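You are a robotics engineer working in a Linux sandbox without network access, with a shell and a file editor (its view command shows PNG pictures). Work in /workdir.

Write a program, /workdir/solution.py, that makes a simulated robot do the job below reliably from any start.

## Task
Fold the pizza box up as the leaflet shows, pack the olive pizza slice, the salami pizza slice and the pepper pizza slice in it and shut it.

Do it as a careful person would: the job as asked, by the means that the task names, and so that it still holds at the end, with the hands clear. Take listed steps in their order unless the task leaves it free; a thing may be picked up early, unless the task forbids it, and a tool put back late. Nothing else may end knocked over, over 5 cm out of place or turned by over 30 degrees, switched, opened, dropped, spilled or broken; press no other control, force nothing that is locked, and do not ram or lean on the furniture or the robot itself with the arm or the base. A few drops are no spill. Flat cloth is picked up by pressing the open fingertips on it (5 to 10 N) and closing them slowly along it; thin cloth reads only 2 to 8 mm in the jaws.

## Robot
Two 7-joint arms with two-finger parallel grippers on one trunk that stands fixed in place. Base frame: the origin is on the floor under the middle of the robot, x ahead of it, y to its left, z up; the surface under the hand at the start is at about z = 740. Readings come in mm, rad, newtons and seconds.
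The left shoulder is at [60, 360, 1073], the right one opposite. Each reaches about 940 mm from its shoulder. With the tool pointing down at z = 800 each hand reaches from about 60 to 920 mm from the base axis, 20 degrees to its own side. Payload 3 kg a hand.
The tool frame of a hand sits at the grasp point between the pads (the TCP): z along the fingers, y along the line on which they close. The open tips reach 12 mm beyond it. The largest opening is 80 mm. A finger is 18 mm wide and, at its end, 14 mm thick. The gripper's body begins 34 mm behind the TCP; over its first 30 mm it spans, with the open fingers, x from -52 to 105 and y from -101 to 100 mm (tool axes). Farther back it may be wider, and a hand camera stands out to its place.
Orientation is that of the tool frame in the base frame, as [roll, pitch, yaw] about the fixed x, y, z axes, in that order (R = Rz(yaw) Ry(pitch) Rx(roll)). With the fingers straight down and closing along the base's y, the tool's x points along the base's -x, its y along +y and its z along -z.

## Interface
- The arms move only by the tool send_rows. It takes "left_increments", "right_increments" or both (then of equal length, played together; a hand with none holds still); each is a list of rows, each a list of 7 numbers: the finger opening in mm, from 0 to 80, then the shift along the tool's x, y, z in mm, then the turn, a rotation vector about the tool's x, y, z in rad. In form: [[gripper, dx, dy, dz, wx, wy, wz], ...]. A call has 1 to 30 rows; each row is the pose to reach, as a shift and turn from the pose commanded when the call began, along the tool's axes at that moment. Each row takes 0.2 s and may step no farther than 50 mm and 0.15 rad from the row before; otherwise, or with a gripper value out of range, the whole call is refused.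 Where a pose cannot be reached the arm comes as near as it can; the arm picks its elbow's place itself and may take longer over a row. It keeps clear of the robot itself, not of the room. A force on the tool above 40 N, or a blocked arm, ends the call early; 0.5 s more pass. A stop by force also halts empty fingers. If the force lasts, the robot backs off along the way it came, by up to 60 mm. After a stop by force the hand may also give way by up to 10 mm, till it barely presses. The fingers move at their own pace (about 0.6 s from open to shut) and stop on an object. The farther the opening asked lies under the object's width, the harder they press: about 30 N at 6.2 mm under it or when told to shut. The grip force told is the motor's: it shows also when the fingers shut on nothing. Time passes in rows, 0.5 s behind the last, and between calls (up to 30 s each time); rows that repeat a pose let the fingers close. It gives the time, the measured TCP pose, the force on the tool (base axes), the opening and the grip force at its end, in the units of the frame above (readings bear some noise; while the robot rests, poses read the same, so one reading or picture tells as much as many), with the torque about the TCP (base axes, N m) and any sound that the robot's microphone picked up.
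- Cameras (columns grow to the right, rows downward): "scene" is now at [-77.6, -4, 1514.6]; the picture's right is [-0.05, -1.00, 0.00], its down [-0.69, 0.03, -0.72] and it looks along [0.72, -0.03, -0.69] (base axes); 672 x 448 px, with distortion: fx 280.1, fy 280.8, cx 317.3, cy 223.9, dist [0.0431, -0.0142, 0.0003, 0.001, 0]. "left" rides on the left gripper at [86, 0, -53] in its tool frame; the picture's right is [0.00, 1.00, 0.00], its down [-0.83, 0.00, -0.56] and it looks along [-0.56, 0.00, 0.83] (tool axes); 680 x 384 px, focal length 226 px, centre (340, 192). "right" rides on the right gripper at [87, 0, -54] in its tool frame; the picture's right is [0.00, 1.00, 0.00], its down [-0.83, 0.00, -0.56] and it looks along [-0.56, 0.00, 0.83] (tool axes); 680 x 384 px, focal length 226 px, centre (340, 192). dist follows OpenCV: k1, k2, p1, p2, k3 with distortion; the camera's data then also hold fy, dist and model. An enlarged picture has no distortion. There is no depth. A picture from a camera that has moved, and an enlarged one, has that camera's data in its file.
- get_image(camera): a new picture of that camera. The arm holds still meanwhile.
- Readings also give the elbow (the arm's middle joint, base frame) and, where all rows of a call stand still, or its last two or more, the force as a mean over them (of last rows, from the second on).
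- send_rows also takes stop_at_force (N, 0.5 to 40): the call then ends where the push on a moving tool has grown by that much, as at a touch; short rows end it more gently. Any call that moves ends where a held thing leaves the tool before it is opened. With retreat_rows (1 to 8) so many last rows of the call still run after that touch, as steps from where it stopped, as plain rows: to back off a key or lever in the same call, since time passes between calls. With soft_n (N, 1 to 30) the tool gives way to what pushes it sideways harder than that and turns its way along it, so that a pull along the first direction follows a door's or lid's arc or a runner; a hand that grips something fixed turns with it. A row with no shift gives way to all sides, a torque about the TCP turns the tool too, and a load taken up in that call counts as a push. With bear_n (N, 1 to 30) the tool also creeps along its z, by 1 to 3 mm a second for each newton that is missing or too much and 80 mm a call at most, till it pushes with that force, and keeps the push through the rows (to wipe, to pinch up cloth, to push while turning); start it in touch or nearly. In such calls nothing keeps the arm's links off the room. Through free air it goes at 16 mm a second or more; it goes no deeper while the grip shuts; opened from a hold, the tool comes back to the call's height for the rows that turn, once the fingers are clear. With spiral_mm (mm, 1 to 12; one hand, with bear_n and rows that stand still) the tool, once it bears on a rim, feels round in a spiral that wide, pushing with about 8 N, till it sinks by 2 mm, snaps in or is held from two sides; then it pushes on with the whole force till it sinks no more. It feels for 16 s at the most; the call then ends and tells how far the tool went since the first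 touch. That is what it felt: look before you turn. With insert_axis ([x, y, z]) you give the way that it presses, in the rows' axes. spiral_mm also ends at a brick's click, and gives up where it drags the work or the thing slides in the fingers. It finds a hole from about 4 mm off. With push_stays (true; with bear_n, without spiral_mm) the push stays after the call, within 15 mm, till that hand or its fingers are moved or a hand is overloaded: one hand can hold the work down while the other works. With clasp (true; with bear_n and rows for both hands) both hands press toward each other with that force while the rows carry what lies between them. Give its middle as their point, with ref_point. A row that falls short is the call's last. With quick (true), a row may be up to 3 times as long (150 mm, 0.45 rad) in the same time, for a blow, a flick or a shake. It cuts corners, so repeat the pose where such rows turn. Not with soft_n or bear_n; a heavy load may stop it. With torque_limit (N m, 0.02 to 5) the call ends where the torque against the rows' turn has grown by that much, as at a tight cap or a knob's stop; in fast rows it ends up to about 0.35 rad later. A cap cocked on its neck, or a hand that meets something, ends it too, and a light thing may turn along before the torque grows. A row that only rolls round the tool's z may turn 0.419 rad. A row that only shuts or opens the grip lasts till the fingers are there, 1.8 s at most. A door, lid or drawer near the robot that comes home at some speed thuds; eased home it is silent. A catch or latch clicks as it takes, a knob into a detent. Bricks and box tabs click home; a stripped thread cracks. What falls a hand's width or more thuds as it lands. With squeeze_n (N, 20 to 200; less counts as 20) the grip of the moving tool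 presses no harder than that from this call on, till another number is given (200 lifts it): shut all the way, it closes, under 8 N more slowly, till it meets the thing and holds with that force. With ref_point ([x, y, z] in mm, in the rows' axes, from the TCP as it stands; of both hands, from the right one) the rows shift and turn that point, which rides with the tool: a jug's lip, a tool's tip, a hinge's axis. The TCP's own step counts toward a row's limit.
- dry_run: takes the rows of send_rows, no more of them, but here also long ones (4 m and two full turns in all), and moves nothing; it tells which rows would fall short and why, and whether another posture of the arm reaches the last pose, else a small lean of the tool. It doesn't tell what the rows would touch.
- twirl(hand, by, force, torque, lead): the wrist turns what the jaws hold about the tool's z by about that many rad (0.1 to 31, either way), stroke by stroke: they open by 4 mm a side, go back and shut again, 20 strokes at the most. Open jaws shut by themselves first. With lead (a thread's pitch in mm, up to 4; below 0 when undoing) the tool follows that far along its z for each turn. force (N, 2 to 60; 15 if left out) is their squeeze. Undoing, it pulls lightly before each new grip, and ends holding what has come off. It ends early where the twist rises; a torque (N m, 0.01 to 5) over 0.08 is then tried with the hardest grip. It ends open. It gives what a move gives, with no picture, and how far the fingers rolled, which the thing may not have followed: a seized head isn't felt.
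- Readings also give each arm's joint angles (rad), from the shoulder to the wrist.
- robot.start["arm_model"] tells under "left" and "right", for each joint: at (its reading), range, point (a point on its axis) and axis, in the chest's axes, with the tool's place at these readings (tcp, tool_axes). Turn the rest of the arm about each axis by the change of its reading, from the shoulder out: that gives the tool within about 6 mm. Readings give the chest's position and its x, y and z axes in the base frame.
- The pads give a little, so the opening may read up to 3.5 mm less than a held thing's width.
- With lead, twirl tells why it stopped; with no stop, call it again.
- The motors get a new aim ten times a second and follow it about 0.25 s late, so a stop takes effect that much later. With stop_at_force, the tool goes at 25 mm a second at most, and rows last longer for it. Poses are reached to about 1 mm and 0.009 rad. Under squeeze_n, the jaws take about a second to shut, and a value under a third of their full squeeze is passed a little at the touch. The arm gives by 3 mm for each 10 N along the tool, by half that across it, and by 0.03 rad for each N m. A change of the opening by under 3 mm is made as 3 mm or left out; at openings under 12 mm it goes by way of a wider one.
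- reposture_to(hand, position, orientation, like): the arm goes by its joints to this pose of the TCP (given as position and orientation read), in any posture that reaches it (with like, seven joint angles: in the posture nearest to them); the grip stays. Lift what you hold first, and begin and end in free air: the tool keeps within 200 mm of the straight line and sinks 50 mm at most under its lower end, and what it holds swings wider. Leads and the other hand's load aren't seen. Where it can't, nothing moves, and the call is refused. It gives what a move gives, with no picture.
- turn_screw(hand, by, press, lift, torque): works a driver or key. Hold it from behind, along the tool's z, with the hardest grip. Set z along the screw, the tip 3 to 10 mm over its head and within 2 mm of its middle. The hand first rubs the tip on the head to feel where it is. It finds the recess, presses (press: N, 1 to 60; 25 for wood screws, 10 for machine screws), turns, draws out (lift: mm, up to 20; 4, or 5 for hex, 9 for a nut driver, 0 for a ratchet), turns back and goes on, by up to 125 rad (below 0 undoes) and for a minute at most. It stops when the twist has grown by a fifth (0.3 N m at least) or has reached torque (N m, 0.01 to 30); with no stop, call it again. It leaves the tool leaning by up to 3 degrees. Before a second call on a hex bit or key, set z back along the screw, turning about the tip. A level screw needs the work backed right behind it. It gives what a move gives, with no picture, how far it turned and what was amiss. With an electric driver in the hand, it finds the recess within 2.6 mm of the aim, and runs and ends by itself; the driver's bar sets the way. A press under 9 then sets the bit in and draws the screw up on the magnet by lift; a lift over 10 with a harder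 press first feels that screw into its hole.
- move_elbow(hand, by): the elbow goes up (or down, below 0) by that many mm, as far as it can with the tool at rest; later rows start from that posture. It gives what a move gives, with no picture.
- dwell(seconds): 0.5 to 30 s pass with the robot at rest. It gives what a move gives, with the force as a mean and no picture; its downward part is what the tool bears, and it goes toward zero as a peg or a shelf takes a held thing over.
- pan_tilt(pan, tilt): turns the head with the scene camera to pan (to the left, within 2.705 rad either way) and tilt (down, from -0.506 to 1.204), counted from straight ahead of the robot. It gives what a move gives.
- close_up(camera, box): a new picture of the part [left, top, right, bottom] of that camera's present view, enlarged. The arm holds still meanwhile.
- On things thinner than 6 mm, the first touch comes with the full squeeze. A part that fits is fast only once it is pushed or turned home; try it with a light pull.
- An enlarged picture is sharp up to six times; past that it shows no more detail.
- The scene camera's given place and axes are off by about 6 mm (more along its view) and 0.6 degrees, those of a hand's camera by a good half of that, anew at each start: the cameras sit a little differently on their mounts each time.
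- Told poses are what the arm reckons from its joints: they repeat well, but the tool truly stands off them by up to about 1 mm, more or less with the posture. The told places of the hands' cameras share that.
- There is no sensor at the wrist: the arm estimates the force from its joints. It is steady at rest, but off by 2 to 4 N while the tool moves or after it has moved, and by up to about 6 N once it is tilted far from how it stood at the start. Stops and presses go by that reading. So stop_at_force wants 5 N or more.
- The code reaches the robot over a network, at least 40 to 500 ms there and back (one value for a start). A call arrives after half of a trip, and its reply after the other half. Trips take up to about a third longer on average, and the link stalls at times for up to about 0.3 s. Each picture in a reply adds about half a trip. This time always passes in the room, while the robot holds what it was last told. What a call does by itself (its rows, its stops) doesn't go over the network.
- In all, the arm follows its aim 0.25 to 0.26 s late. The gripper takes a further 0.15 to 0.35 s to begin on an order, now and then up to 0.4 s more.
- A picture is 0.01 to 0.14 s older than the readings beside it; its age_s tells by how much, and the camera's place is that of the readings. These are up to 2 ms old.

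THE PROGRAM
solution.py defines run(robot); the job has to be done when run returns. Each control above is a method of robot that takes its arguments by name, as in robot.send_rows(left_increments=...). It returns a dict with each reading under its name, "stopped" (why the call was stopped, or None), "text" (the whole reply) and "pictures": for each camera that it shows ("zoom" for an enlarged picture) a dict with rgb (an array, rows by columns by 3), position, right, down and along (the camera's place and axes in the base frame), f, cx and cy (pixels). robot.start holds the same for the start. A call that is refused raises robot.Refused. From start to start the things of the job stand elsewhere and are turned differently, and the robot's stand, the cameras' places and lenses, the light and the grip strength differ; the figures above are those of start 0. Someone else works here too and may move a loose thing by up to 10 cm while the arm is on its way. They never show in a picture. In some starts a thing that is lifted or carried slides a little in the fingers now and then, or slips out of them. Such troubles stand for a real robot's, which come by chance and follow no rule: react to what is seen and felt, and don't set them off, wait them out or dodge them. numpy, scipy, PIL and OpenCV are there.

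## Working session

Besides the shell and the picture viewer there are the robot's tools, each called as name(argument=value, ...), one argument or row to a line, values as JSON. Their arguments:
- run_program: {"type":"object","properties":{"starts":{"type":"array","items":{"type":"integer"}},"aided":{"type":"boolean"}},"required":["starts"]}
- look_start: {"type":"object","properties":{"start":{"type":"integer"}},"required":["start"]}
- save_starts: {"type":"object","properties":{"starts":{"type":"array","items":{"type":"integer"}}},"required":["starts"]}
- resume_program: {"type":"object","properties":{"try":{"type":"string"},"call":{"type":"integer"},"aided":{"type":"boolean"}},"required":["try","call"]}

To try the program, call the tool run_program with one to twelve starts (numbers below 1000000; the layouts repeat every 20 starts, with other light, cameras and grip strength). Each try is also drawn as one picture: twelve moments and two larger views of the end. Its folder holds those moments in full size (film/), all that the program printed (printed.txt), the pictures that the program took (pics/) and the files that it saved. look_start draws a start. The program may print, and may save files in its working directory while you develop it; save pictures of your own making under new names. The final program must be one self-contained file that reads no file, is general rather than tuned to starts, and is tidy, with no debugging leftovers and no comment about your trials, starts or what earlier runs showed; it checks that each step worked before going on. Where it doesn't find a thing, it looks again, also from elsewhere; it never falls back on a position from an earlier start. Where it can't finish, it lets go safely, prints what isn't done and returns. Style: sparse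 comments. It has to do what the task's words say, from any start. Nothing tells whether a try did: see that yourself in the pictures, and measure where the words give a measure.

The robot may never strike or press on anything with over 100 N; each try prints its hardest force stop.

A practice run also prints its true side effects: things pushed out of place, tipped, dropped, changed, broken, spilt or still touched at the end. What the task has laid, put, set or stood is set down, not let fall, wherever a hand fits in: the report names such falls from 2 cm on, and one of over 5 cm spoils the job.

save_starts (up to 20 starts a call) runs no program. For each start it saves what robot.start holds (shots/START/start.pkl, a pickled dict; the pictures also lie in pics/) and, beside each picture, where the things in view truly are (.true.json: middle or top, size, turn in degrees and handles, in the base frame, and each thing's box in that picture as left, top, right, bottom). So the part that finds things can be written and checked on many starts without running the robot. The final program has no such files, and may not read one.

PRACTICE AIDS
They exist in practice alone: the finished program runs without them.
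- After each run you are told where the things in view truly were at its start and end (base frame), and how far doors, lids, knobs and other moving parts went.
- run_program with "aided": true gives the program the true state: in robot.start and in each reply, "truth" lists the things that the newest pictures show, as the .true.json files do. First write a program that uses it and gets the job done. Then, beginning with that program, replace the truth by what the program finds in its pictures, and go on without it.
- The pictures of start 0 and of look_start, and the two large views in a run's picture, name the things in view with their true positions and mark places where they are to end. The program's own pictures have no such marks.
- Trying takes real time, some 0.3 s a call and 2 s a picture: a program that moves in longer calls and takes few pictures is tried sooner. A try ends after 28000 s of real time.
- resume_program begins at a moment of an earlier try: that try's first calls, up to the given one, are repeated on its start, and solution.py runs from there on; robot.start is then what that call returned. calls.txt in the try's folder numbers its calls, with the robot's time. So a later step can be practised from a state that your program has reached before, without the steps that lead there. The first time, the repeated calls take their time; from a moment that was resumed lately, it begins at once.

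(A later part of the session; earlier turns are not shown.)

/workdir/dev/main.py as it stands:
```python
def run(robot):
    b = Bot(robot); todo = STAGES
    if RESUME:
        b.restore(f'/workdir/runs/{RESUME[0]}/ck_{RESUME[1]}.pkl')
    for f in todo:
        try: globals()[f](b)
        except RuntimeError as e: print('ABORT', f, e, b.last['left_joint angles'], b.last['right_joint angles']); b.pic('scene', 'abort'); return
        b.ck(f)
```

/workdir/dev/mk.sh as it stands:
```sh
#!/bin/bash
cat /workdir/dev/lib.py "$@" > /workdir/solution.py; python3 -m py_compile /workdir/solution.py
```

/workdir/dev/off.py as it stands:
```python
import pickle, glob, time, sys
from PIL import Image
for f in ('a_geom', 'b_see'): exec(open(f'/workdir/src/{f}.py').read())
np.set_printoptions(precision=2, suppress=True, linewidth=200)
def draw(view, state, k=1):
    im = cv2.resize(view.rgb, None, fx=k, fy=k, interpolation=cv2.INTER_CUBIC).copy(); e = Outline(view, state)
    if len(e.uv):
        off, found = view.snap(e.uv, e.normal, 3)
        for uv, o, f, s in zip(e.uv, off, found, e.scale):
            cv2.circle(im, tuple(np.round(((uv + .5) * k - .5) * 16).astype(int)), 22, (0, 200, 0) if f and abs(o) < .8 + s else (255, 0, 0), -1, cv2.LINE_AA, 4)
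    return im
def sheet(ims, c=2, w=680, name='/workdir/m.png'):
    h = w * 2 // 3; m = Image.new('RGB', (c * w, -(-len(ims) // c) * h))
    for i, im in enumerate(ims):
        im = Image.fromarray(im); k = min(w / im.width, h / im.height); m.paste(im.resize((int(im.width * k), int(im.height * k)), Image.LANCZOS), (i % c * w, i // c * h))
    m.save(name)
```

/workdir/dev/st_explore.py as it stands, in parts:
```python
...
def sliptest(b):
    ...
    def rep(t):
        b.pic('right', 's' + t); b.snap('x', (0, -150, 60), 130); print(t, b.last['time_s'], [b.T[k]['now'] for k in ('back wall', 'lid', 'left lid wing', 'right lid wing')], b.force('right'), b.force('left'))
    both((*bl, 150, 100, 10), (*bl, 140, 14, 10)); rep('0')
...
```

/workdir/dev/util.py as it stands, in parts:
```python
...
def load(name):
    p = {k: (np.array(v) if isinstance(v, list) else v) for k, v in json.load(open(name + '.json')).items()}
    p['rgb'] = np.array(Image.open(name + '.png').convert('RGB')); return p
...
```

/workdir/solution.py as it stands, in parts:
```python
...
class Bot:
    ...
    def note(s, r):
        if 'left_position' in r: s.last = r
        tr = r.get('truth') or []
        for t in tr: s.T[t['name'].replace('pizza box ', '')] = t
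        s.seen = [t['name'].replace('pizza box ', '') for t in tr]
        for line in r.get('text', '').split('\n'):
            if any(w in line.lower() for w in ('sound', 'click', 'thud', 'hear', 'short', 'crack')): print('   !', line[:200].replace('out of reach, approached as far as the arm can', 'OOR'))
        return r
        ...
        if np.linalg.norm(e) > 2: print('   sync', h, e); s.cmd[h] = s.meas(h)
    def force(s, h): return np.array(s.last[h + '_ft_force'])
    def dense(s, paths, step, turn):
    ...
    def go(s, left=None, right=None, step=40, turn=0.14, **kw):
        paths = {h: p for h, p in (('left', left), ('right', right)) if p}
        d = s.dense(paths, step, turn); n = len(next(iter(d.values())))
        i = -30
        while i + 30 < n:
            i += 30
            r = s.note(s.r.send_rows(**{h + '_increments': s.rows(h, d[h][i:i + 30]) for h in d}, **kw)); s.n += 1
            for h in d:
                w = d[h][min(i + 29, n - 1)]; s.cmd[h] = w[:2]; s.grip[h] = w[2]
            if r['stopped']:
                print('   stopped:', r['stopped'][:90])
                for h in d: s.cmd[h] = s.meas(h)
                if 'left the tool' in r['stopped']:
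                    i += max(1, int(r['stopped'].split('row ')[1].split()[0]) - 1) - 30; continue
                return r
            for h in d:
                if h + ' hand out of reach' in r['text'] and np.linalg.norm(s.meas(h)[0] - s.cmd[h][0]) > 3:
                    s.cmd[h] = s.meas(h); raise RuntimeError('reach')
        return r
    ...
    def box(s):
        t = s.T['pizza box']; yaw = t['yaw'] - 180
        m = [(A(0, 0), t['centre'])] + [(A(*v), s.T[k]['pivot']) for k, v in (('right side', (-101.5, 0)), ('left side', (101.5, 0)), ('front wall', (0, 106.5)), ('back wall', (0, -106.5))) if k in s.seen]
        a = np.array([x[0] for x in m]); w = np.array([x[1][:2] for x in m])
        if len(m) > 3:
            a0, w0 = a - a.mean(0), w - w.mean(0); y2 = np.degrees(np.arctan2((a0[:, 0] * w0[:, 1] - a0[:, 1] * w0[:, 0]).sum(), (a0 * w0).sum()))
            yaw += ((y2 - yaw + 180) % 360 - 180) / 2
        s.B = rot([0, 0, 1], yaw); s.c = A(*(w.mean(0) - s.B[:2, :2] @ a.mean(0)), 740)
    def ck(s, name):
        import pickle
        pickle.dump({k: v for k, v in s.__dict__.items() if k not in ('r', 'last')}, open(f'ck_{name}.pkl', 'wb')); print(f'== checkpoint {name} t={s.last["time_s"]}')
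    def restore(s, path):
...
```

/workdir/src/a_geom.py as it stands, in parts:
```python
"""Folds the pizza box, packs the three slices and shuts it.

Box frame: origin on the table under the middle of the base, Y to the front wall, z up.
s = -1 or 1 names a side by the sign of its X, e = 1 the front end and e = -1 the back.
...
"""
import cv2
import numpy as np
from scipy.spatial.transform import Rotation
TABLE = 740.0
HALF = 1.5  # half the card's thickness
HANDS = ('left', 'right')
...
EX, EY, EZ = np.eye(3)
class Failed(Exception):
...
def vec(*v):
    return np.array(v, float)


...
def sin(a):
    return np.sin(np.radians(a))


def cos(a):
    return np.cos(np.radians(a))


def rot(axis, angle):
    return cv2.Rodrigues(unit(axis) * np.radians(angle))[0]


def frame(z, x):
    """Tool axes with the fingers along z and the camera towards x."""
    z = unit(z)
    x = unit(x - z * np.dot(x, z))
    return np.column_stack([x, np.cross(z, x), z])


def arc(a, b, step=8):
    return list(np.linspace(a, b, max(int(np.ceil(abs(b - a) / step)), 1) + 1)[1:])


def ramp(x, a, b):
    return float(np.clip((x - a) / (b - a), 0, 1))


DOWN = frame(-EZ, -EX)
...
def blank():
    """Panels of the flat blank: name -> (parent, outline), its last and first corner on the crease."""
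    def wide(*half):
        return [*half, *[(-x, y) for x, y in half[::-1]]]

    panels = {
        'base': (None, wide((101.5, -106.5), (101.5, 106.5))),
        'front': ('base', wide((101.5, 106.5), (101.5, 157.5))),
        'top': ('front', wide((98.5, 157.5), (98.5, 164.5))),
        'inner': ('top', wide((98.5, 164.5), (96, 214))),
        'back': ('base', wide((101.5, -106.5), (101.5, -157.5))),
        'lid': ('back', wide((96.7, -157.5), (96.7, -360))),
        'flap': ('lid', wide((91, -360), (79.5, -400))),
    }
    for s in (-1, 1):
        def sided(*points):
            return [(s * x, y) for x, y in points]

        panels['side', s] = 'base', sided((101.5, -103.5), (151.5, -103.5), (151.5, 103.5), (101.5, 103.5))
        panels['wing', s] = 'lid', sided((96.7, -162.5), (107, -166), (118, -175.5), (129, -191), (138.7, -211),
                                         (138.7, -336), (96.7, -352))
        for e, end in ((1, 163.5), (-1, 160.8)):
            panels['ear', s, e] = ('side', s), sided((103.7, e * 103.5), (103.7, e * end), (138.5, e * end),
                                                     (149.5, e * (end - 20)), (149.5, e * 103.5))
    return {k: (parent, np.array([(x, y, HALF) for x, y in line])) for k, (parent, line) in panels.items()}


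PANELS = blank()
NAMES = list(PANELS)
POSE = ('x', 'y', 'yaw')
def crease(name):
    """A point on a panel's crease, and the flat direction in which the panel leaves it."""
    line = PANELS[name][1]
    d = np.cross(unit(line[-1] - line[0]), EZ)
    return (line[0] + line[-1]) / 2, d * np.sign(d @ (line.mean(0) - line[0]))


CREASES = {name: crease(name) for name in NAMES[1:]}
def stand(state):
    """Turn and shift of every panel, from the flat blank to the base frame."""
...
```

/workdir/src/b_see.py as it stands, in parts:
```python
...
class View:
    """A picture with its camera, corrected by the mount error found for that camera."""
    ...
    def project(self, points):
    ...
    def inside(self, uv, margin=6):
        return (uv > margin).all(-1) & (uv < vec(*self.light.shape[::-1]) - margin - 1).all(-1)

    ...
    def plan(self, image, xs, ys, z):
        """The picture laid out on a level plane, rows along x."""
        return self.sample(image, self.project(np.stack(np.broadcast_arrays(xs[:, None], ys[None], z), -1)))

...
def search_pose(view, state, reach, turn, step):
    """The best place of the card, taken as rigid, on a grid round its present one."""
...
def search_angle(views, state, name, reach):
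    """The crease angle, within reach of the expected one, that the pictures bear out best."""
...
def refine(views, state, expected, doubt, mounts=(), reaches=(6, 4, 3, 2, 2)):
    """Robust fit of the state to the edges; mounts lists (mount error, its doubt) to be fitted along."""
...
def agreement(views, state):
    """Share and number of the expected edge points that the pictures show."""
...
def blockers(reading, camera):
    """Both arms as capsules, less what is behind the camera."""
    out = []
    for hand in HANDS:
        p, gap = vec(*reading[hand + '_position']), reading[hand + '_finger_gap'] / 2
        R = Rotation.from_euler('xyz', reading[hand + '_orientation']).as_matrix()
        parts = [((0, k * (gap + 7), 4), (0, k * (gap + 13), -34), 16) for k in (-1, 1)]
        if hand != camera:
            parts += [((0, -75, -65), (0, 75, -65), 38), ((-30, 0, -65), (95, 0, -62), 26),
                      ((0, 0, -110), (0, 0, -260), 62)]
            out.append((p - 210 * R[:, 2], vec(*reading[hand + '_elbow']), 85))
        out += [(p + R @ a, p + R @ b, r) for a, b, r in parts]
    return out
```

View /workdir/m.png

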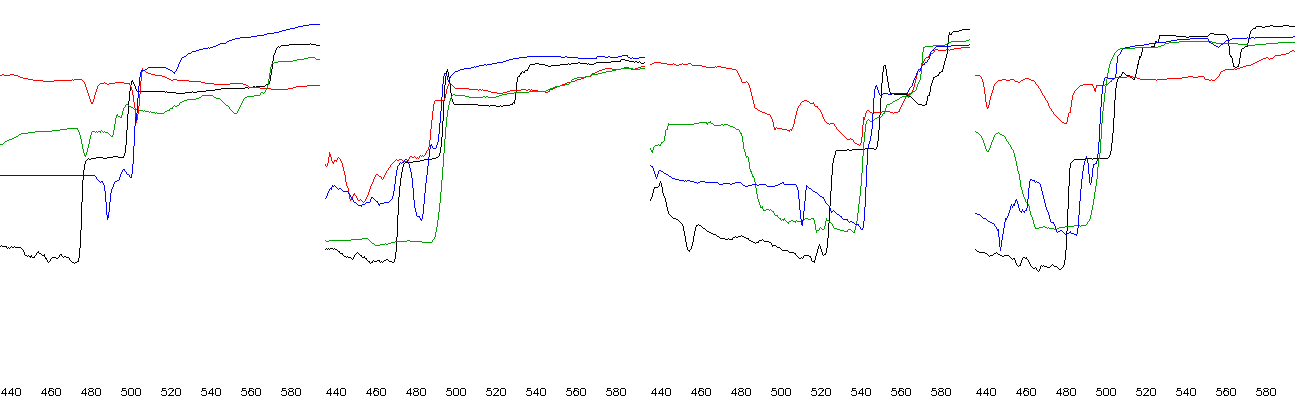

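```bash
cd /workdir
python3 - <<'P'
import re
s=open('/workdir/src/a_geom.py').read()
s=s.replace("import cv2\n","import re\n\nimport cv2\n")
s=s.replace("wide((101.5, -106.5), (101.5, -157.5))","wide((101, -106.5), (101, -157.5))")
s=s.replace("(107, -166), (118, -175.5), (129, -191), (138.7, -211),","(107, -165.5), (118.3, -175), (129.4, -190.7), (138.9, -211),").replace("(138.7, -336), (96.7, -352)","(138.9, -335.5), (96.7, -351.5)")
s=s.replace("((1, 163.5), (-1, 160.8))","((1, 163.5), (-1, 160.3))").replace("(103.7, e * 103.5), (103.7, e * end), (138.5, e * end)","(104, e * 103.5), (104, e * end), (139, e * end)")
open('/workdir/src/a_geom.py','w').write(s)
P
cat >> src/b_see.py <<'E'


def table_edge(views, state):
    """x of the table's near edge: the one straight step that all views agree on."""
    xs, ys = np.arange(400., 640), np.arange(-420., 260, 4)
    points = np.stack(np.broadcast_arrays(xs[:, None], ys[None], TABLE), -1)
    R, t = stand(state)['base']
    local = (points - t) @ R
    bare = (abs(local[..., 0]) > 158) | (abs(local[..., 1] + 92) > 315)
    total = np.zeros(len(xs))
    for view in views:
        step = np.gradient(view.plan(view.light, xs, ys, TABLE), axis=0)
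        seen = bare & view.inside(view.project(points))
        total += [min(abs(np.median(row[ok])), .06) if ok.sum() > 12 else 0 for row, ok in zip(step, seen)]
    return xs[np.convolve(total, np.hanning(7), 'same').argmax()]
E
cat > src/c_arms.py <<'E'


# ---------------------------------------------------------------- moving

class Arms:
    """Plays paths of waypoints (position, axes, opening); None keeps that part as it is."""

    PARK = {'left': (480, 330, 1060), 'right': (480, -420, 1060)}

    def __init__(self, robot):
        self.robot, self.reading = robot, robot.start
        self.aim = {hand: (*self.pose(hand), min(self.gap(hand), 80)) for hand in HANDS}

    def pose(self, hand):
        return (vec(*self.reading[hand + '_position']),
                Rotation.from_euler('xyz', self.reading[hand + '_orientation']).as_matrix())

    def gap(self, hand):
        return max(self.reading[hand + '_finger_gap'], 0)

    def force(self, hand):
        return vec(*self.reading[hand + '_ft_force'])

    def lifted(self, hand, by, gap=None):
        return self.aim[hand][0] + by * EZ, None, gap

    def drawn_back(self, hand, by, gap=None):
        p, R, _ = self.aim[hand]
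        return p - by * R[:, 2], None, gap

    def fill(self, paths, step, turn):
        """Waypoints in small steps, the hands keeping pace with each other."""
        now = {hand: self.aim[hand] for hand in paths}
        poses = []
        for i in range(max(map(len, paths.values()))):
            goal = {h: [a if b is None else b for a, b in zip(now[h], path[min(i, len(path) - 1)])]
                    for h, path in paths.items()}
            shift = {h: goal[h][0] - now[h][0] for h in paths}
            swing = {h: Rotation.from_matrix(now[h][1].T @ goal[h][1]).as_rotvec() for h in paths}
            n = int(np.ceil(max(1, *[max(np.linalg.norm(shift[h]) / step, np.degrees(np.linalg.norm(swing[h])) / turn)
                                     for h in paths]) - 1e-4))
            poses += [{h: (now[h][0] + k * shift[h], now[h][1] @ cv2.Rodrigues(k * swing[h])[0], goal[h][2])
                       for h in paths} for k in np.arange(1, n + 1) / n]
            now = poses[-1]
        return poses

    def rows(self, poses):
        return {hand + '_increments': [
            [float(gap), *((p - self.aim[hand][0]) @ self.aim[hand][1]).tolist(),
             *Rotation.from_matrix(self.aim[hand][1].T @ R).as_rotvec().tolist()]
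            for p, R, gap in (pose[hand] for pose in poses)] for hand in poses[0]}

    def go(self, left=None, right=None, step=40, turn=8, may_stop=False, **options):
        """Returns True when the path was played to its end; a stop is a failure unless may_stop."""
        paths = {hand: path for hand, path in zip(HANDS, (left, right)) if path}
        poses = self.fill(paths, step, turn)
        while poses:
            part, poses = poses[:30], poses[30:]
            self.reading = self.robot.send_rows(**self.rows(part), **options)
            stop = self.reading['stopped']
            row = int(re.search(r'row (\d+)|$', stop).group(1) or 1) if stop else len(part)
            self.aim.update(part[min(row, len(part)) - 1])
            short = [h for h in paths if h + ' hand out of reach' in self.reading['text']]
            miss = max([np.linalg.norm(self.pose(h)[0] - self.aim[h][0]) for h in short], default=0)
            for hand in paths if stop else short if miss > 1.5 else ():
                self.aim[hand] = (*self.pose(hand), self.aim[hand][2])
            if stop and 'left the tool' in stop:
                rest = part[row:] + poses or part[-1:]
                poses = self.fill({h: [pose[h] for pose in rest] for h in paths}, step, turn)
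            elif stop and may_stop:
                return False
            elif stop or miss > 5:
                raise Failed(stop or 'a pose is out of reach')
        return True

    def move(self, hand, path, **options):
        return self.go(**{hand: path}, **options)

    def park(self, *hands):
        for hand in hands:
            p = vec(*self.PARK[hand])
            self.reading = self.robot.reposture_to(hand=hand, position=p.tolist(), orientation=[np.pi, 0, np.pi],
                                                   like=[0, 0, 0, 2.2, 0, 1.0, 0])
            self.aim[hand] = p, DOWN, self.aim[hand][2]
E
cat > src/d_job.py <<'E'


# ---------------------------------------------------------------- the job

NEAR, FAR = ('side', -1), ('side', 1)


def springback(fold):
    """Where a fresh crease comes to rest after that fold."""
    return float(np.interp(fold, (0, 43, 70, 92, 108, 120, 144, 162, 172), (0, 19, 34, 46, 53, 62, 78, 88, 96)))


def jaws(gap, rows=3):
    return [(None, None, gap)] * rows


class Workplace:
    """What is known of the box, and the ways to look at it and to hold it."""

    def __init__(self, robot):
        self.robot, self.arms = robot, Arms(robot)
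        self.mounts = {camera: np.zeros(6) for camera in ('scene', *HANDS)}
        self.state = {'x': 690, 'y': -90, 'yaw': 0, **dict.fromkeys(NAMES[1:], 0.)}
        self.wide = self.edge = self.holder = None
        self.tray_side = 75

    def view(self, camera, around=None):
        """A new picture; with `around`, a close-up from the head that takes in those points."""
        if around is None:
            picture = self.robot.get_image(camera=camera)['pictures'][camera]
        else:
            uv = np.clip(self.wide.project(around), 0, vec(*self.wide.light.shape[::-1]))
            box = [int(v) for v in (*uv.min(0), *uv.max(0))]
            picture = self.robot.close_up(camera=camera, box=box)['pictures']['zoom']
        return View(picture, self.mounts[camera], blockers(self.arms.reading, camera))

    def close_up(self, margin=25):
        corners = np.vstack([PANELS[name][1] @ R.T + t for name, (R, t) in stand(self.state).items()])
        return self.view('scene', np.vstack([corners + margin * d for d in (EX, -EX, EY, -EY)]))

    def look(self, doubts=None, cameras=()):
        """Measures where the box is and how its panels stand; returns how far it is from where it was."""
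        doubt = {**dict.fromkeys(NAMES[1:], 1.5), 'back': 3, 'lid': 3, **(doubts or {})}
        before = state = self.state
        for far in (False, True):
            views = [self.close_up(130 if far else 25)] + [self.view(camera) for camera in cameras]
            if far:
                state = search_pose(views[0], before, 126, 30, 6)
            expected = state = search_pose(views[0], state, 14, 4, 2)
            for name in sorted(doubt, key=NAMES.index):
                if doubt[name] > 3:
                    state = search_angle(views, state, name, 2.5 * doubt[name])
            state, self.spread = refine(views, state, expected, {'x': 5, 'y': 5, 'yaw': 2, **doubt})
            self.share, count = agreement(views, state)
            if self.share > .6 and count > 40:
                self.state = state
                return np.hypot(state['x'] - before['x'], state['y'] - before['y']) + 3 * abs(state['yaw'] - before['yaw'])
        raise Failed('the box is not seen as it should be')

    def point(self, *p):
        R, t = stand(self.state)['base']
        return R @ p + t

    def way(self, *d):
        return rot(EZ, self.state['yaw']) @ d

    def at(self, point, R, gap=None, tip=(0, 0, 0), panel='base', angles=None):
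        """The waypoint that puts the tool's point `tip` on a point of a panel, given as on the flat blank."""
        Q, t = stand({**self.state, **(angles or {})})[panel]
        return Q @ (point - R @ tip) + t, Q @ R, gap

    def astride(self, name, along, camera):
        """Waypoints with the fingers over a panel's free edge, by crease angle, opening and distance from the crease."""
        p, d = CREASES[name]
        return lambda angle, gap, r, lift=0, angles=None: self.at(
            p + along + r * d + lift * EZ, frame(-d, camera), gap, panel=name, angles={name: angle, **(angles or {})})

    def wall(self, hand):
        return self.astride(NEAR, 65 * EY, EY) if hand == 'left' else self.astride(NEAR, -70 * EY, -EY)

    def pinch(self, hand, waypoint):
        self.arms.move(hand, [waypoint] * 2 + jaws(0), step=12)
        if not 1.2 < self.arms.gap(hand) < 5:
            raise Failed('the card is not between the fingers')

    def hold(self, hand, angle=None):
        """Takes the near side wall with that hand and stands it at the angle."""
        wall = self.wall(hand)
        if self.holder != hand:
            self.let_go()
            for _ in range(4):
                self.arms.move(hand, [wall(max(self.state[NEAR], 65), 40, 130)])
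                if self.look({NEAR: 4}) < 12:
                    break
            self.arms.move(hand, [wall(self.state[NEAR], 40, 80)])
            self.pinch(hand, wall(self.state[NEAR], 40, 39))
            self.holder, self.wall_rest = hand, self.state[NEAR]
        if angle:
            self.arms.move(hand, [wall(a, 0, 39) for a in arc(self.state[NEAR], angle)], step=15)
            self.state[NEAR] = angle

    def let_go(self):
        hand, self.holder = self.holder, None
        if hand:
            wall, angle = self.wall(hand), self.wall_rest
            self.arms.move(hand, [wall(a, 0, 39) for a in arc(self.state[NEAR], angle)] + jaws(36)
                           + [wall(angle, 36, 75), wall(max(angle, 70), 36, 150)], step=20)
            self.state[NEAR] = angle
            self.arms.park(hand)

    def place(self, *stations, hands=('left',)):
        """Slides the held box by way of stations (x, y, yaw)."""
        R, t = stand(self.state)['base']
        held = {h: ((self.arms.aim[h][0] - t) @ R, R.T @ self.arms.aim[h][1]) for h in hands}
        paths = {hand: [] for hand in hands}
        for station in stations:
            start = vec(*map(self.state.get, POSE))
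            for k in arc(0, 1, 8 / max(abs(station[2] - start[2]), 8)):
                self.state.update(zip(POSE, start + k * (station - start)))
                for hand, (p, Q) in held.items():
                    paths[hand].append(self.at(p + EZ, Q))
        self.arms.go(**{h: paths[h] + [self.at(*held[h])] for h in hands}, step=20, turn=4.5)

    def bring(self, x, y, yaw):
        """Has the box stand at that place, moved there by the left hand."""
        for _ in range(3):
            s = self.state
            if np.hypot(s['x'] - x, s['y'] - y) < 12 and abs(s['yaw'] - yaw) < 4:
                return
            self.hold('left')
            s = self.state
            room = min(s['y'], self.tray_side - 250)
            self.place(*[(min(s['x'], x + 40), room, s['yaw'])] * int(abs(s['yaw'] - yaw) > 30 and s['y'] > room + 10), (x, y, yaw))
            self.look()
        raise Failed('the box does not follow the hand')


class Job(Workplace):

    def survey(self):
        """Finds the flat blank and the table's edge, and the cameras' mount errors with them."""
        for pan in (0, -.15, .15, 0):
            self.robot.pan_tilt(pan=pan, tilt=.78)
            self.arms.park(*HANDS)
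            for mount in self.mounts.values():
                mount[:] = 0
            self.wide = self.view('scene')
            self.state = search_pose(self.wide, {**self.state, 'x': 690, 'y': -90, 'yaw': 0}, 208, 42, 8)
            views = [self.close_up()]
            middle = self.point(0, -90, 220)
            for dx, dy, camera in ((-60, 260, (-.3, 1, 0)), (-110, 170, (-1, 0, 0))):
                self.arms.go(**{hand: [(middle + (dx, k * dy, 0), frame(-EZ, vec(*camera) * (1, k, 1)), 80)]
                                for hand, k in zip(HANDS, (1, -1))})
                views += map(self.view, HANDS)
            self.arms.park(*HANDS)
            loose = {'x': 20, 'y': 20, 'yaw': 5}
            guesses = [search_pose(view, self.state, 33, 5, 3) for view in views]
            guesses = [refine([view], guess, guess, loose)[0] for view, guess in zip(views, guesses)]
            state = {**self.state, **{k: np.median([guess[k] for guess in guesses[1:]]) for k in POSE}}
            self.mounts['scene'][:3] = vec(*[state[k] - guesses[0][k] for k in 'xy'], 0) @ views[0].told
            mounts = [(self.mounts['scene'], (6, 6, 9, .6, .6, .6))]
            mounts += [(self.mounts[hand], (3, 3, 5, .4, .4, .4)) for hand in HANDS]
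            self.state, _ = refine(views, state, state, loose, mounts, (10, 8, 6, 4, 3, 2, 2, 2))
            if min(agreement([view], self.state)[0] for view in views) > .7:
                strip = self.view('scene', vec(*[(x, y, TABLE) for x in (420, 620) for y in (-420, 260)]))
                self.edge = table_edge(views[1:] + [strip] * 2, self.state)
                return
        raise Failed('the flat blank is not found')

    def drag_to_edge(self):
        """Draws the blank with the fingertips until its near side juts out over the table's edge."""
        lean, tip, gain = rot(EY, -20) @ DOWN, (9, 0, 12), 1.5
        row = max(min(self.state['y'] - 30, -50), -170)
        for _ in range(10):
            s = dict(self.state)
            jut = self.point(-101.5, 65, 0)[0] - self.edge
            if -25 < jut < 20 and -14 < s['yaw'] < 5 and -205 < s['y'] < -20:
                return
            yaw = np.clip(s['yaw'], -8, -2)
            shift = vec(self.edge + 11 + 101.5 * cos(yaw) + 65 * sin(yaw) - s['x'], row - s['y'], 0)
            shift += self.way(0, 70, 0) - rot(EZ, yaw) @ (0, 70, 0)
            stroke = gain * shift * min(1, 150 / np.linalg.norm(gain * shift))
            spot = vec(0, -70, 0) - stroke @ rot(EZ, s['yaw']) / 4
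            self.arms.go(right=[self.at(spot + 90 * EZ, lean, 80, tip)])
            if self.look() > 12:
                continue
            self.arms.go(right=[self.at(spot + 14 * EZ, lean, 80, tip)])
            p, R, _ = self.at(spot - .5 * EZ, lean, 80, tip)
            self.arms.go(right=[(p, R, 80)] * 2, step=5)
            turned = rot(EZ, gain * (yaw - s['yaw'])) @ R
            self.arms.go(right=[(p + stroke + (R - turned) @ tip, turned, 80)] * 3, step=12, turn=2)
            self.arms.go(right=[self.arms.lifted('right', 20), self.arms.lifted('right', 130)], step=20)
            self.state.update(x=s['x'] + stroke[0] / 2, y=s['y'] + stroke[1] / 2, yaw=(s['yaw'] + 3 * yaw) / 4)
            self.look()
            went = vec(self.state['x'] - s['x'], self.state['y'] - s['y'], 0)
            gain = np.clip(.9 * (stroke @ stroke) / max(went @ stroke, 1), 1, 2.5)
        raise Failed('the blank does not come to the edge')

    def fold(self, hand, over, name, start, top, r, stay=None):
        """Bends the pinched panel to `top` and leads it back to where it rests, or to `stay`."""
        stay = stay or springback(top)
        self.arms.move(hand, [over(a, 0, r) for a in [*arc(start, top, 6), top, *arc(top, stay, 6)]], step=25)
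        self.state[name] = stay

    def fold_near_side(self):
        wall = self.wall('left')
        for _ in range(4):
            if self.state[NEAR] > 45:
                return
            self.drag_to_edge()
            self.arms.park('right')
            self.arms.go(left=[wall(90, 70, 200), wall(60, 70, 130)])
            if self.look() < 8:
                self.arms.go(left=[wall(30, 70, 80)])
                self.pinch('left', wall(30, 70, 40))
                self.holder, self.wall_rest = 'left', springback(123)
                self.fold('left', wall, NEAR, 30, 123, 40, stay=70)
                self.look({NEAR: 4})
        raise Failed('the near side does not fold')

    def lid_out(self):
        self.bring(min(self.edge + 100, 630), -170, -90)

    def lengthwise(self):
        self.bring(min(self.edge + 130, 660), min(self.tray_side - 265, -170), 0)

    def fold_far_side(self):
        """Pinched by its back ear, which juts out; then pressed over so that it stays nearly upright."""
        self.hold('left', 70)
        self.lid_out()
        if self.state[FAR] < 45:
            over = self.astride(FAR, -135 * EY, -EY)
            self.arms.go(right=[over(60, 70, 200), over(30, 70, 100)])
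            self.pinch('right', over(30, 70, 40))
            self.fold('right', over, FAR, 30, 124, 40)
            self.arms.go(right=jaws(40) + [over(62, 40, 100)])
            self.arms.go(right=[self.arms.lifted('right', 60)])
            self.look({FAR: 8, ('ear', 1, -1): 6})

        def press(a):
            d, n = vec(cos(a), 0, sin(a)), vec(sin(a), 0, -cos(a))
            k = ramp(a, 85, 110)
            p = vec(101.5, 50, HALF) + (1 - k) * (50 * d + (4, 0, -11)) + k * 42 * d + HALF * n
            return self.at(p, frame(-EZ, -EY), 80, (0, 54, 12))

        for top in (165, 170, 174):
            start = self.state[FAR] - 17
            p, R, _ = press(start)
            self.arms.go(right=[(p + 70 * EZ, R, 80), (p, R, 80)], step=25)
            self.arms.go(right=[press(a) for a in [*arc(start, top), top, *arc(top, 70)]], step=8)
            self.arms.go(right=[self.arms.lifted('right', 100)])
            self.state[FAR] = 80
            self.look({FAR: 6, ('ear', 1, -1): 6, ('ear', 1, 1): 6})
            if self.state[FAR] > 75:
                return
        raise Failed('the far side does not stay up')

    def fold_ear(self, hand, s, e, camera):
        """Pinches an ear from above and bends it into the box."""
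        ear, side = ('ear', s, e), ('side', s)
        rest, R = self.state[side], frame(-s * EX, camera * e * EY)

        def over(lean, angle, gap, height=44):
            return self.at(vec(s * (101.5 + height), e * 145.5, HALF), R, gap, panel=ear, angles={ear: angle, side: lean})

        for _ in range(3):
            start, lean = self.state[ear], max(rest, 85)
            if start > 68:
                return
            self.arms.move(hand, [over(lean, start, 40, 110), over(rest, start, 40, 80)])
            self.pinch(hand, over(rest, start, 40))
            self.arms.move(hand, [over(lean, a, 0) for a in [start, *arc(start, 142), 142, *arc(142, 75)]]
                           + [over(rest, 75, 0)] + jaws(30) + [over(rest, 75, 30, 130)])
            self.state[ear] = 75
            self.look({ear: 8, side: 3}, [hand])
        raise Failed('an ear does not stay in')

    def fold_front_ears(self):
        if self.state['ear', 1, 1] < 68:
            self.hold('left')
            self.lid_out()
            self.fold_ear('right', 1, 1, -1)
            self.arms.park('right')
        self.lengthwise()
        self.hold('right', 88)
        self.fold_ear('left', -1, 1, -1)
E
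cat > dev/hooks.py <<'E'


# ---- dev hooks
import pickle, time, traceback
from PIL import Image
np.set_printoptions(precision=1, suppress=True, linewidth=220)
TN = {'front': 'front wall', 'top': 'wall top', 'inner': 'inner wall', 'back': 'back wall', 'lid': 'lid', 'flap': 'lid flap'}
for s_, n_ in ((-1, 'right'), (1, 'left')):
    TN['side', s_] = n_ + ' side'; TN['wing', s_] = n_ + ' lid wing'; TN['ear', s_, 1] = n_ + ' front ear'; TN['ear', s_, -1] = n_ + ' back ear'
def ab(k): return k if isinstance(k, str) else k[0][0] + ('n' if k[1] < 0 else 'f') + ('' if len(k) < 3 else 'F' if k[2] > 0 else 'B')
class Spy:
    def __init__(s, robot): s.r = robot; s.start = robot.start; s.Refused = robot.Refused; s.T = {}; s.n = 0; s.log = open('log.txt', 'w'); s.k = 0
    def __getattr__(s, name):
        def f(**kw):
            r = getattr(s.r, name)(**kw); s.n += 1
            for t in r.get('truth') or []: s.T[t['name'].replace('pizza box ', '')] = t
            if name == 'send_rows':
                s.say('  mv', [(h[0], len(kw[h + '_increments']), vec(*r[h + '_position']), vec(*r[h + '_ft_force']), r[h + '_finger_gap']) for h in HANDS if h + '_increments' in kw], r['time_s'])
            if r.get('stopped'): s.say('   stop:', r['stopped'][:90], loud='left the tool' not in r['stopped'])
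            for line in r.get('text', '').split('\n'):
                if 'out of reach' in line or line.startswith('heard'): s.say('   !', line.replace('out of reach, approached as far as the arm can', 'OOR')[:170], loud=True)
            return r
        return f
    def say(s, *a, loud=False):
        t = ' '.join(map(str, a)).replace('array', ''); s.log.write(f'[{s.n}] {t}\n'); s.log.flush()
        if loud: print(t)
_view, _look = Workplace.view, Workplace.look
def view(self, camera, around=None):
    v = _view(self, camera, around); self.robot.__dict__.setdefault('views', []).append((camera, v)); return v
def look(self, doubts=None, cameras=(), **kw):
    R = self.robot; R.T = {}; R.views = []; before = dict(self.state); t0 = time.process_time(); err = None
    try: out = _look(self, doubts, cameras, **kw)
    except Failed as e: err = e
    R.k += 1; s = self.state; T = R.T
    pickle.dump(dict(views=[(c, {**v.picture, 'rgb': cv2.imencode('.png', v.rgb)[1]}, v.mount.copy(), v.blockers) for c, v in R.views], before=before, after=dict(s), doubts=doubts, truth=T, holder=self.holder, kw=kw), open(f'look{R.k:03d}.pkl', 'wb'))
    t = T.get('pizza box'); d = f"d=({s['x'] - t['centre'][0]:.1f},{s['y'] - t['centre'][1]:.1f},{(s['yaw'] - t['yaw']) % 360 - 180:.1f}) tilt={t.get('tilt')}" if t else ''
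    ang = ' '.join(f"{ab(k)}={s[k]:.0f}" + (f"/{T[TN[k]]['now']:.0f}" if TN[k] in T else '') for k in NAMES[1:] if abs(s[k]) > 3 or abs(T.get(TN[k], {}).get('now', 0)) > 3)
    bad = err or any(TN[k] in T and abs(T[TN[k]]['now'] - s[k]) > (4 if k in ('back', 'lid') else 8) for k in NAMES[1:])
    R.say(f"L{R.k} {sys._getframe(1).f_code.co_name} ({s['x']:.0f},{s['y']:.0f},{s['yaw']:.0f}) {d} ok={self.share:.2f} n={len(R.views)} {ang} {time.process_time() - t0:.1f}s", 'LOST' if err else '', loud=LOUD > 1 or (LOUD and bad))
    if err: raise err
    return out
import sys
Workplace.view, Workplace.look = view, look
def run(robot):
    robot = Spy(robot); job = Job(robot)
    if RESUME:
        d = pickle.load(open(RESUME, 'rb')); aim = d.pop('aim'); wide = d.pop('wide'); job.__dict__.update(d); job.wide = View(wide, job.mounts['scene'])
        job.arms.aim = aim
    for name in STAGES:
        try:
            if DIRECT: getattr(job, name)()
            else: attempt(job, getattr(job, name))
        except Exception as e:
            print('ABORT', name, repr(e), [(f.name, f.lineno) for f in traceback.extract_tb(e.__traceback__)][1:], job.arms.reading['left_joint angles'], job.arms.reading['right_joint angles'])
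            if job.wide: Image.fromarray(job.close_up().rgb).save('abort.png')
            return
        job.arms.reading = robot.dwell(seconds=.5)
        pickle.dump({**{k: v for k, v in job.__dict__.items() if k not in ('robot', 'arms', 'wide')}, 'aim': job.arms.aim, 'wide': job.wide.picture}, open(f'ck_{name}.pkl', 'wb'))
        robot.say(f'== {name} t={job.arms.reading["time_s"]:.0f} n={robot.n}' + (f' edge={job.edge}' if name == 'survey' else ''), loud=LOUD > 1 or name == STAGES[-1])
E
cat > dev/build.py <<'E'
# usage: build.py "stage stage" [loud] [run stage]   |   build.py final
import sys, glob, py_compile
core = ''.join(open(f).read() for f in sorted(glob.glob('/workdir/src/*.py')))
if sys.argv[1] != 'final':
    a = sys.argv[1:]; res = None
    ALL = 'survey fold_near_side fold_far_side fold_front_ears raise_front roll_front fold_back_ears raise_lid fold_flap fold_wings pack shut'.split()
    st = a[0].split()
    direct = not a[0].endswith('+'); a[0] = a[0].rstrip('+')
    if ':' in a[0]: i, j = a[0].split(':'); st = ALL[ALL.index(i) if i else 0:ALL.index(j) + 1 if j else None]
    if len(a) > 2:
        run = glob.glob(f'/workdir/runs/{a[2]}*')[0]; res = f'{run}/ck_{a[3]}.pkl'
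        calls = [l for l in open(run + '/calls.txt') if 'dwell' in l]; print(run, [l.split()[0] for l in calls], [l.split()[2] for l in open(run + '/log.txt') if '] ==' in l])
    core += open('/workdir/dev/hooks.py').read() + f'STAGES = {st}\nLOUD = {a[1] if len(a) > 1 else 2}\nRESUME = {res!r}\nDIRECT = {direct}\n'
open('/workdir/solution.py', 'w').write(core); py_compile.compile('/workdir/solution.py', doraise=True)
E
python3 dev/build.py :fold_front_ears; head -5 runs/047_start15/calls.txt
```

```text
1 0.1 s close_up
2 2.8 s send_rows
3 4.4 s send_rows
4 8.0 s send_rows
5 10.3 s send_rows
```

run_program(
  starts=[16],
  aided=true,
)

```text
start 16: the program ran to its end; ended at 142 s after 60 calls; force stops 0; side effects: pizza box right side is still touched; picture: runs/049_start16/film.png
truly, at the start (base frame, mm): pizza box middle [724.0, -25.0, 741.0], turned -178.0 degrees; olive pizza slice middle [699.0, 365.0, 753.0], turned -129.0 degrees; pizza box inside top [724.0, -26.0, 743.0], turned -178.0 degrees; salami pizza slice middle [768.0, 316.0, 753.0], turned -126.0 degrees; pepper pizza slice middle [836.0, 267.0, 753.0], turned -123.0 degrees; pizza box right back ear middle [603.0, -162.0, 741.0], turned to 0.0 degrees (shut 90.0, open 0.0); pizza box right side middle [597.0, -30.0, 741.0], turned to 0.0 degrees (shut 90.0, open 0.0); pizza box right front ear middle [592.0, 102.0, 741.0], turned to -0.0 degrees (shut 90.0, open 0.0); pizza box right lid wing middle [618.0, -292.0, 741.0], turned to 0.0 degrees (shut 90.0, open 0.0); pizza box back wall middle [730.0, -157.0, 741.0], turned to -0.0 degrees (shut 90.0, open 0.0); pizza box lid middle [735.0, -284.0, 741.0], turned to 0.0 degrees (shut 90.0, open 0.0);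 pizza box front wall middle [719.0, 107.0, 741.0], turned to -0.0 degrees (shut 90.0, open 0.0); pizza box wall top middle [718.0, 136.0, 741.0], turned to -0.0 degrees (shut 90.0, open 0.0); pizza tray middle [768.0, 316.0, 745.0], turned -126.0 degrees
truly, at the end (base frame, mm): pizza box middle [664.0, -195.0, 742.0], turned 179.0 degrees; olive pizza slice middle [699.0, 365.0, 753.0], turned -129.0 degrees; pizza box inside top [664.0, -196.0, 743.0], turned 179.0 degrees; salami pizza slice middle [768.0, 316.0, 753.0], turned -126.0 degrees; pepper pizza slice middle [836.0, 267.0, 753.0], turned -123.0 degrees; pizza box right side middle [553.0, -193.0, 765.0], turned to 66.5 degrees (shut 90.0, open 0.0); pizza box right front ear middle [555.0, -60.0, 765.0], turned to -0.0 degrees (shut 90.0, open 0.0); pizza box front wall middle [666.0, -62.0, 742.0], turned to 0.1 degrees (shut 90.0, open 0.0); pizza box wall top middle [667.0, -33.0, 742.0], turned to 0.0 degrees (shut 90.0, open 0.0); pizza box inner wall middle [667.0, -5.0, 742.0], turned to 0.0 degrees (shut 90.0, open 0.0); pizza box right back ear middle [551.0, -325.0, 765.0], turned to 0.0 degrees (shut 90.0, open 0.0); pizza box left front ear middle [746.0, -82.0, 772.0], turned to 69.6 degrees (shut 90.0, open 0.0); pizza box back wall middle [662.0, -327.0, 742.0], turned to 0.0 degrees (shut 90.0, open 0.0); pizza box left side middle [771.0, -196.0, 767.0], turned to 78.1 degrees (shut 90.0, open 0.0); pizza box left back ear middle [770.0, -328.0, 766.0], turned to -1.1 degrees (shut 90.0, open 0.0); pizza box right lid wing middle [543.0, -456.0, 742.0], turned to 0.0 degrees (shut 90.0, open 0.0)
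truly, parts that move: pizza box right back ear turns from 90 (shut) to 0 (open) degrees: 0 at the start, 0 to 0 on the way, 0 at the end; pizza box right side turns from 90 (shut) to 0 (open) degrees: 0 at the start, 0 to 69.6 on the way, 66.5 at the end; pizza box right front ear turns from 90 (shut) to 0 (open) degrees: -0 at the start, -0 to -0 on the way, -0 at the end; pizza box right lid wing turns from 90 (shut) to 0 (open) degrees: 0 at the start, 0 to 0 on the way, 0 at the end; pizza box back wall turns from 90 (shut) to 0 (open) degrees: -0 at the start, -3.8 to -0 on the way, 0 at the end; pizza box lid turns from 90 (shut) to 0 (open) degrees: 0 at the start, -2.1 to 0 on the way, -2.1 at the end; pizza box front wall turns from 90 (shut) to 0 (open) degrees: -0 at the start, -0 to 0.7 on the way, 0.1 at the end; pizza box wall top turns from 90 (shut) to 0 (open) degrees: -0 at the start, -0 to -0 on the way, 0 at the end
== survey t=25 n=15 edge=550.0
L1 drag_to_edge (724,-26,2) d=(-0.3,-0.6,0.3) tilt=0 ok=0.95 n=1  0.1s 
L2 drag_to_edge (671,-45,0) d=(0.0,-0.3,0.0) tilt=0 ok=0.97 n=1  0.2s 
L3 fold_near_side (671,-45,0) d=(-0.0,-0.1,0.1) tilt=0 ok=1.00 n=1  0.1s 
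L4 fold_near_side (676,-46,0) d=(1.4,-0.8,0.2) tilt=0 ok=0.91 n=1 sn=68/69 0.2s 
== fold_near_side t=61 n=30
L5 bring (632,-176,-89) d=(-1.6,0.7,-0.2) tilt=0 ok=0.95 n=1 lid=-3 sn=68/68 0.2s 
L6 fold_far_side (632,-176,-90) d=(-1.7,1.3,0.3) tilt=0 ok=0.90 n=1 back=-2/-4 lid=-5 sn=68/67 sf=60/60 0.2s 
L7 fold_far_side (633,-173,-90) d=(-0.6,1.1,0.3) tilt=0 ok=0.89 n=1 back=-2/-4 lid=-5 sn=69/69 sf=72/73 0.3s 
L8 fold_far_side (633,-172,-90) d=(-0.5,1.3,0.2) tilt=0 ok=0.89 n=1 back=-2/-4 lid=-5 sn=70/69 sf=78/78 0.3s 
== fold_far_side t=114 n=49
L9 fold_ear (634,-173,-90) d=(-0.5,1.4,0.3) tilt=0 ok=0.89 n=2 back=-3/-4 lid=-4 sn=69/69 sf=78/78 wf=3 efF=80/70 0.3s 
L10 bring (660,-190,0) d=(-4.0,5.0,1.0) tilt=0 ok=0.48 n=2 lid=-4 sn=69/66 sf=78/78 wf=3 efF=80/70 1.1s LOST
ABORT fold_front_ears Failed('the box is not seen as it should be') [('fold_front_ears', 744), ('lengthwise', 685), ('bring', 594), ('look', 786), ('look', 778), ('look', 518)] [0.71, 0.771, 0.091, 1.763, -0.766, 0.452, -0.141] [-0.133, -0.36, -0.007, 2.482, -0.003, 1.018, -0.14]
```

```bash
cd /workdir && cat > dev/rl.py <<'E'
# usage: rl.py run look[,look..] [t]  -> redo looks offline and draw them (t: draw the truth's angles)
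import sys, glob
src = ''.join(open(f).read() for f in sorted(glob.glob('/workdir/src/*.py')))
exec(open('/workdir/dev/off.py').read()); exec(src)
exec(open('/workdir/dev/hooks.py').read().split('class Spy')[0])
np.set_printoptions(precision=1)
def redo(f):
    d = pickle.load(open(f, 'rb')); V = [(c, View({**p, 'rgb': cv2.imdecode(p['rgb'], 1)}, m, b)) for c, p, m, b in d['views']]
    w = Job.__new__(Job); w.state = dict(d['before']); it = iter(V + V * 3); w.holder = d['holder']; used = []
    def nxt(*a, **k): v = next(it)[1]; used.append(v); return v
    w.view = w.close_up = nxt
    cams = []
    for c, _ in V[1:]:
        if c == 'scene': break
        cams.append(c)
    try: w.look(d['doubts'], cams, **d.get('kw', {})); ok = True
    except Failed: ok = False
    s, T = w.state, d['truth']; t = T.get('pizza box')
    e = vec(s['x'] - t['centre'][0], s['y'] - t['centre'][1], (s['yaw'] - t['yaw']) % 360 - 180) if t else None
    return d, w, ok, e, used[-1 - len(cams):], {k: (s[k], T[TN[k]]['now']) for k in NAMES[1:] if TN[k] in T}
if __name__ == '__main__':
    run = sorted(glob.glob('/workdir/runs/*'))[-1] if sys.argv[1] == '-' else glob.glob(f'/workdir/runs/{sys.argv[1]}*')[0]; ims = []
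    for k in sys.argv[2].split(','):
        d, w, ok, e, views, ang = redo(f'{run}/look{int(k):03d}.pkl')
        print(k, ok, e, round(w.share, 2), ' '.join(f'{ab(k)}={a:.0f}/{b:.0f}' for k, (a, b) in ang.items() if max(abs(a), abs(b)) > 3))
        s = dict(w.state)
        if 't' in sys.argv[3:]:
            s.update({k: b for k, (a, b) in ang.items()})
            if e is not None: s.update(x=s['x'] - e[0], y=s['y'] - e[1], yaw=s['yaw'] - e[2])
        ims += [v.rgb if 'r' in sys.argv[3:] else draw(v, s, 2) for v in views]
    sheet(ims, min(len(ims), 2), 760)
E
python3 dev/rl.py - 9,10
```

```text
9 True [-0.5  1.4  0.3] 0.89 back=-3/-4 sn=69/69 sf=78/78 efF=80/70
10 False [-4.  5.  1.] 0.48 sn=69/66 sf=78/78 efF=80/70
```

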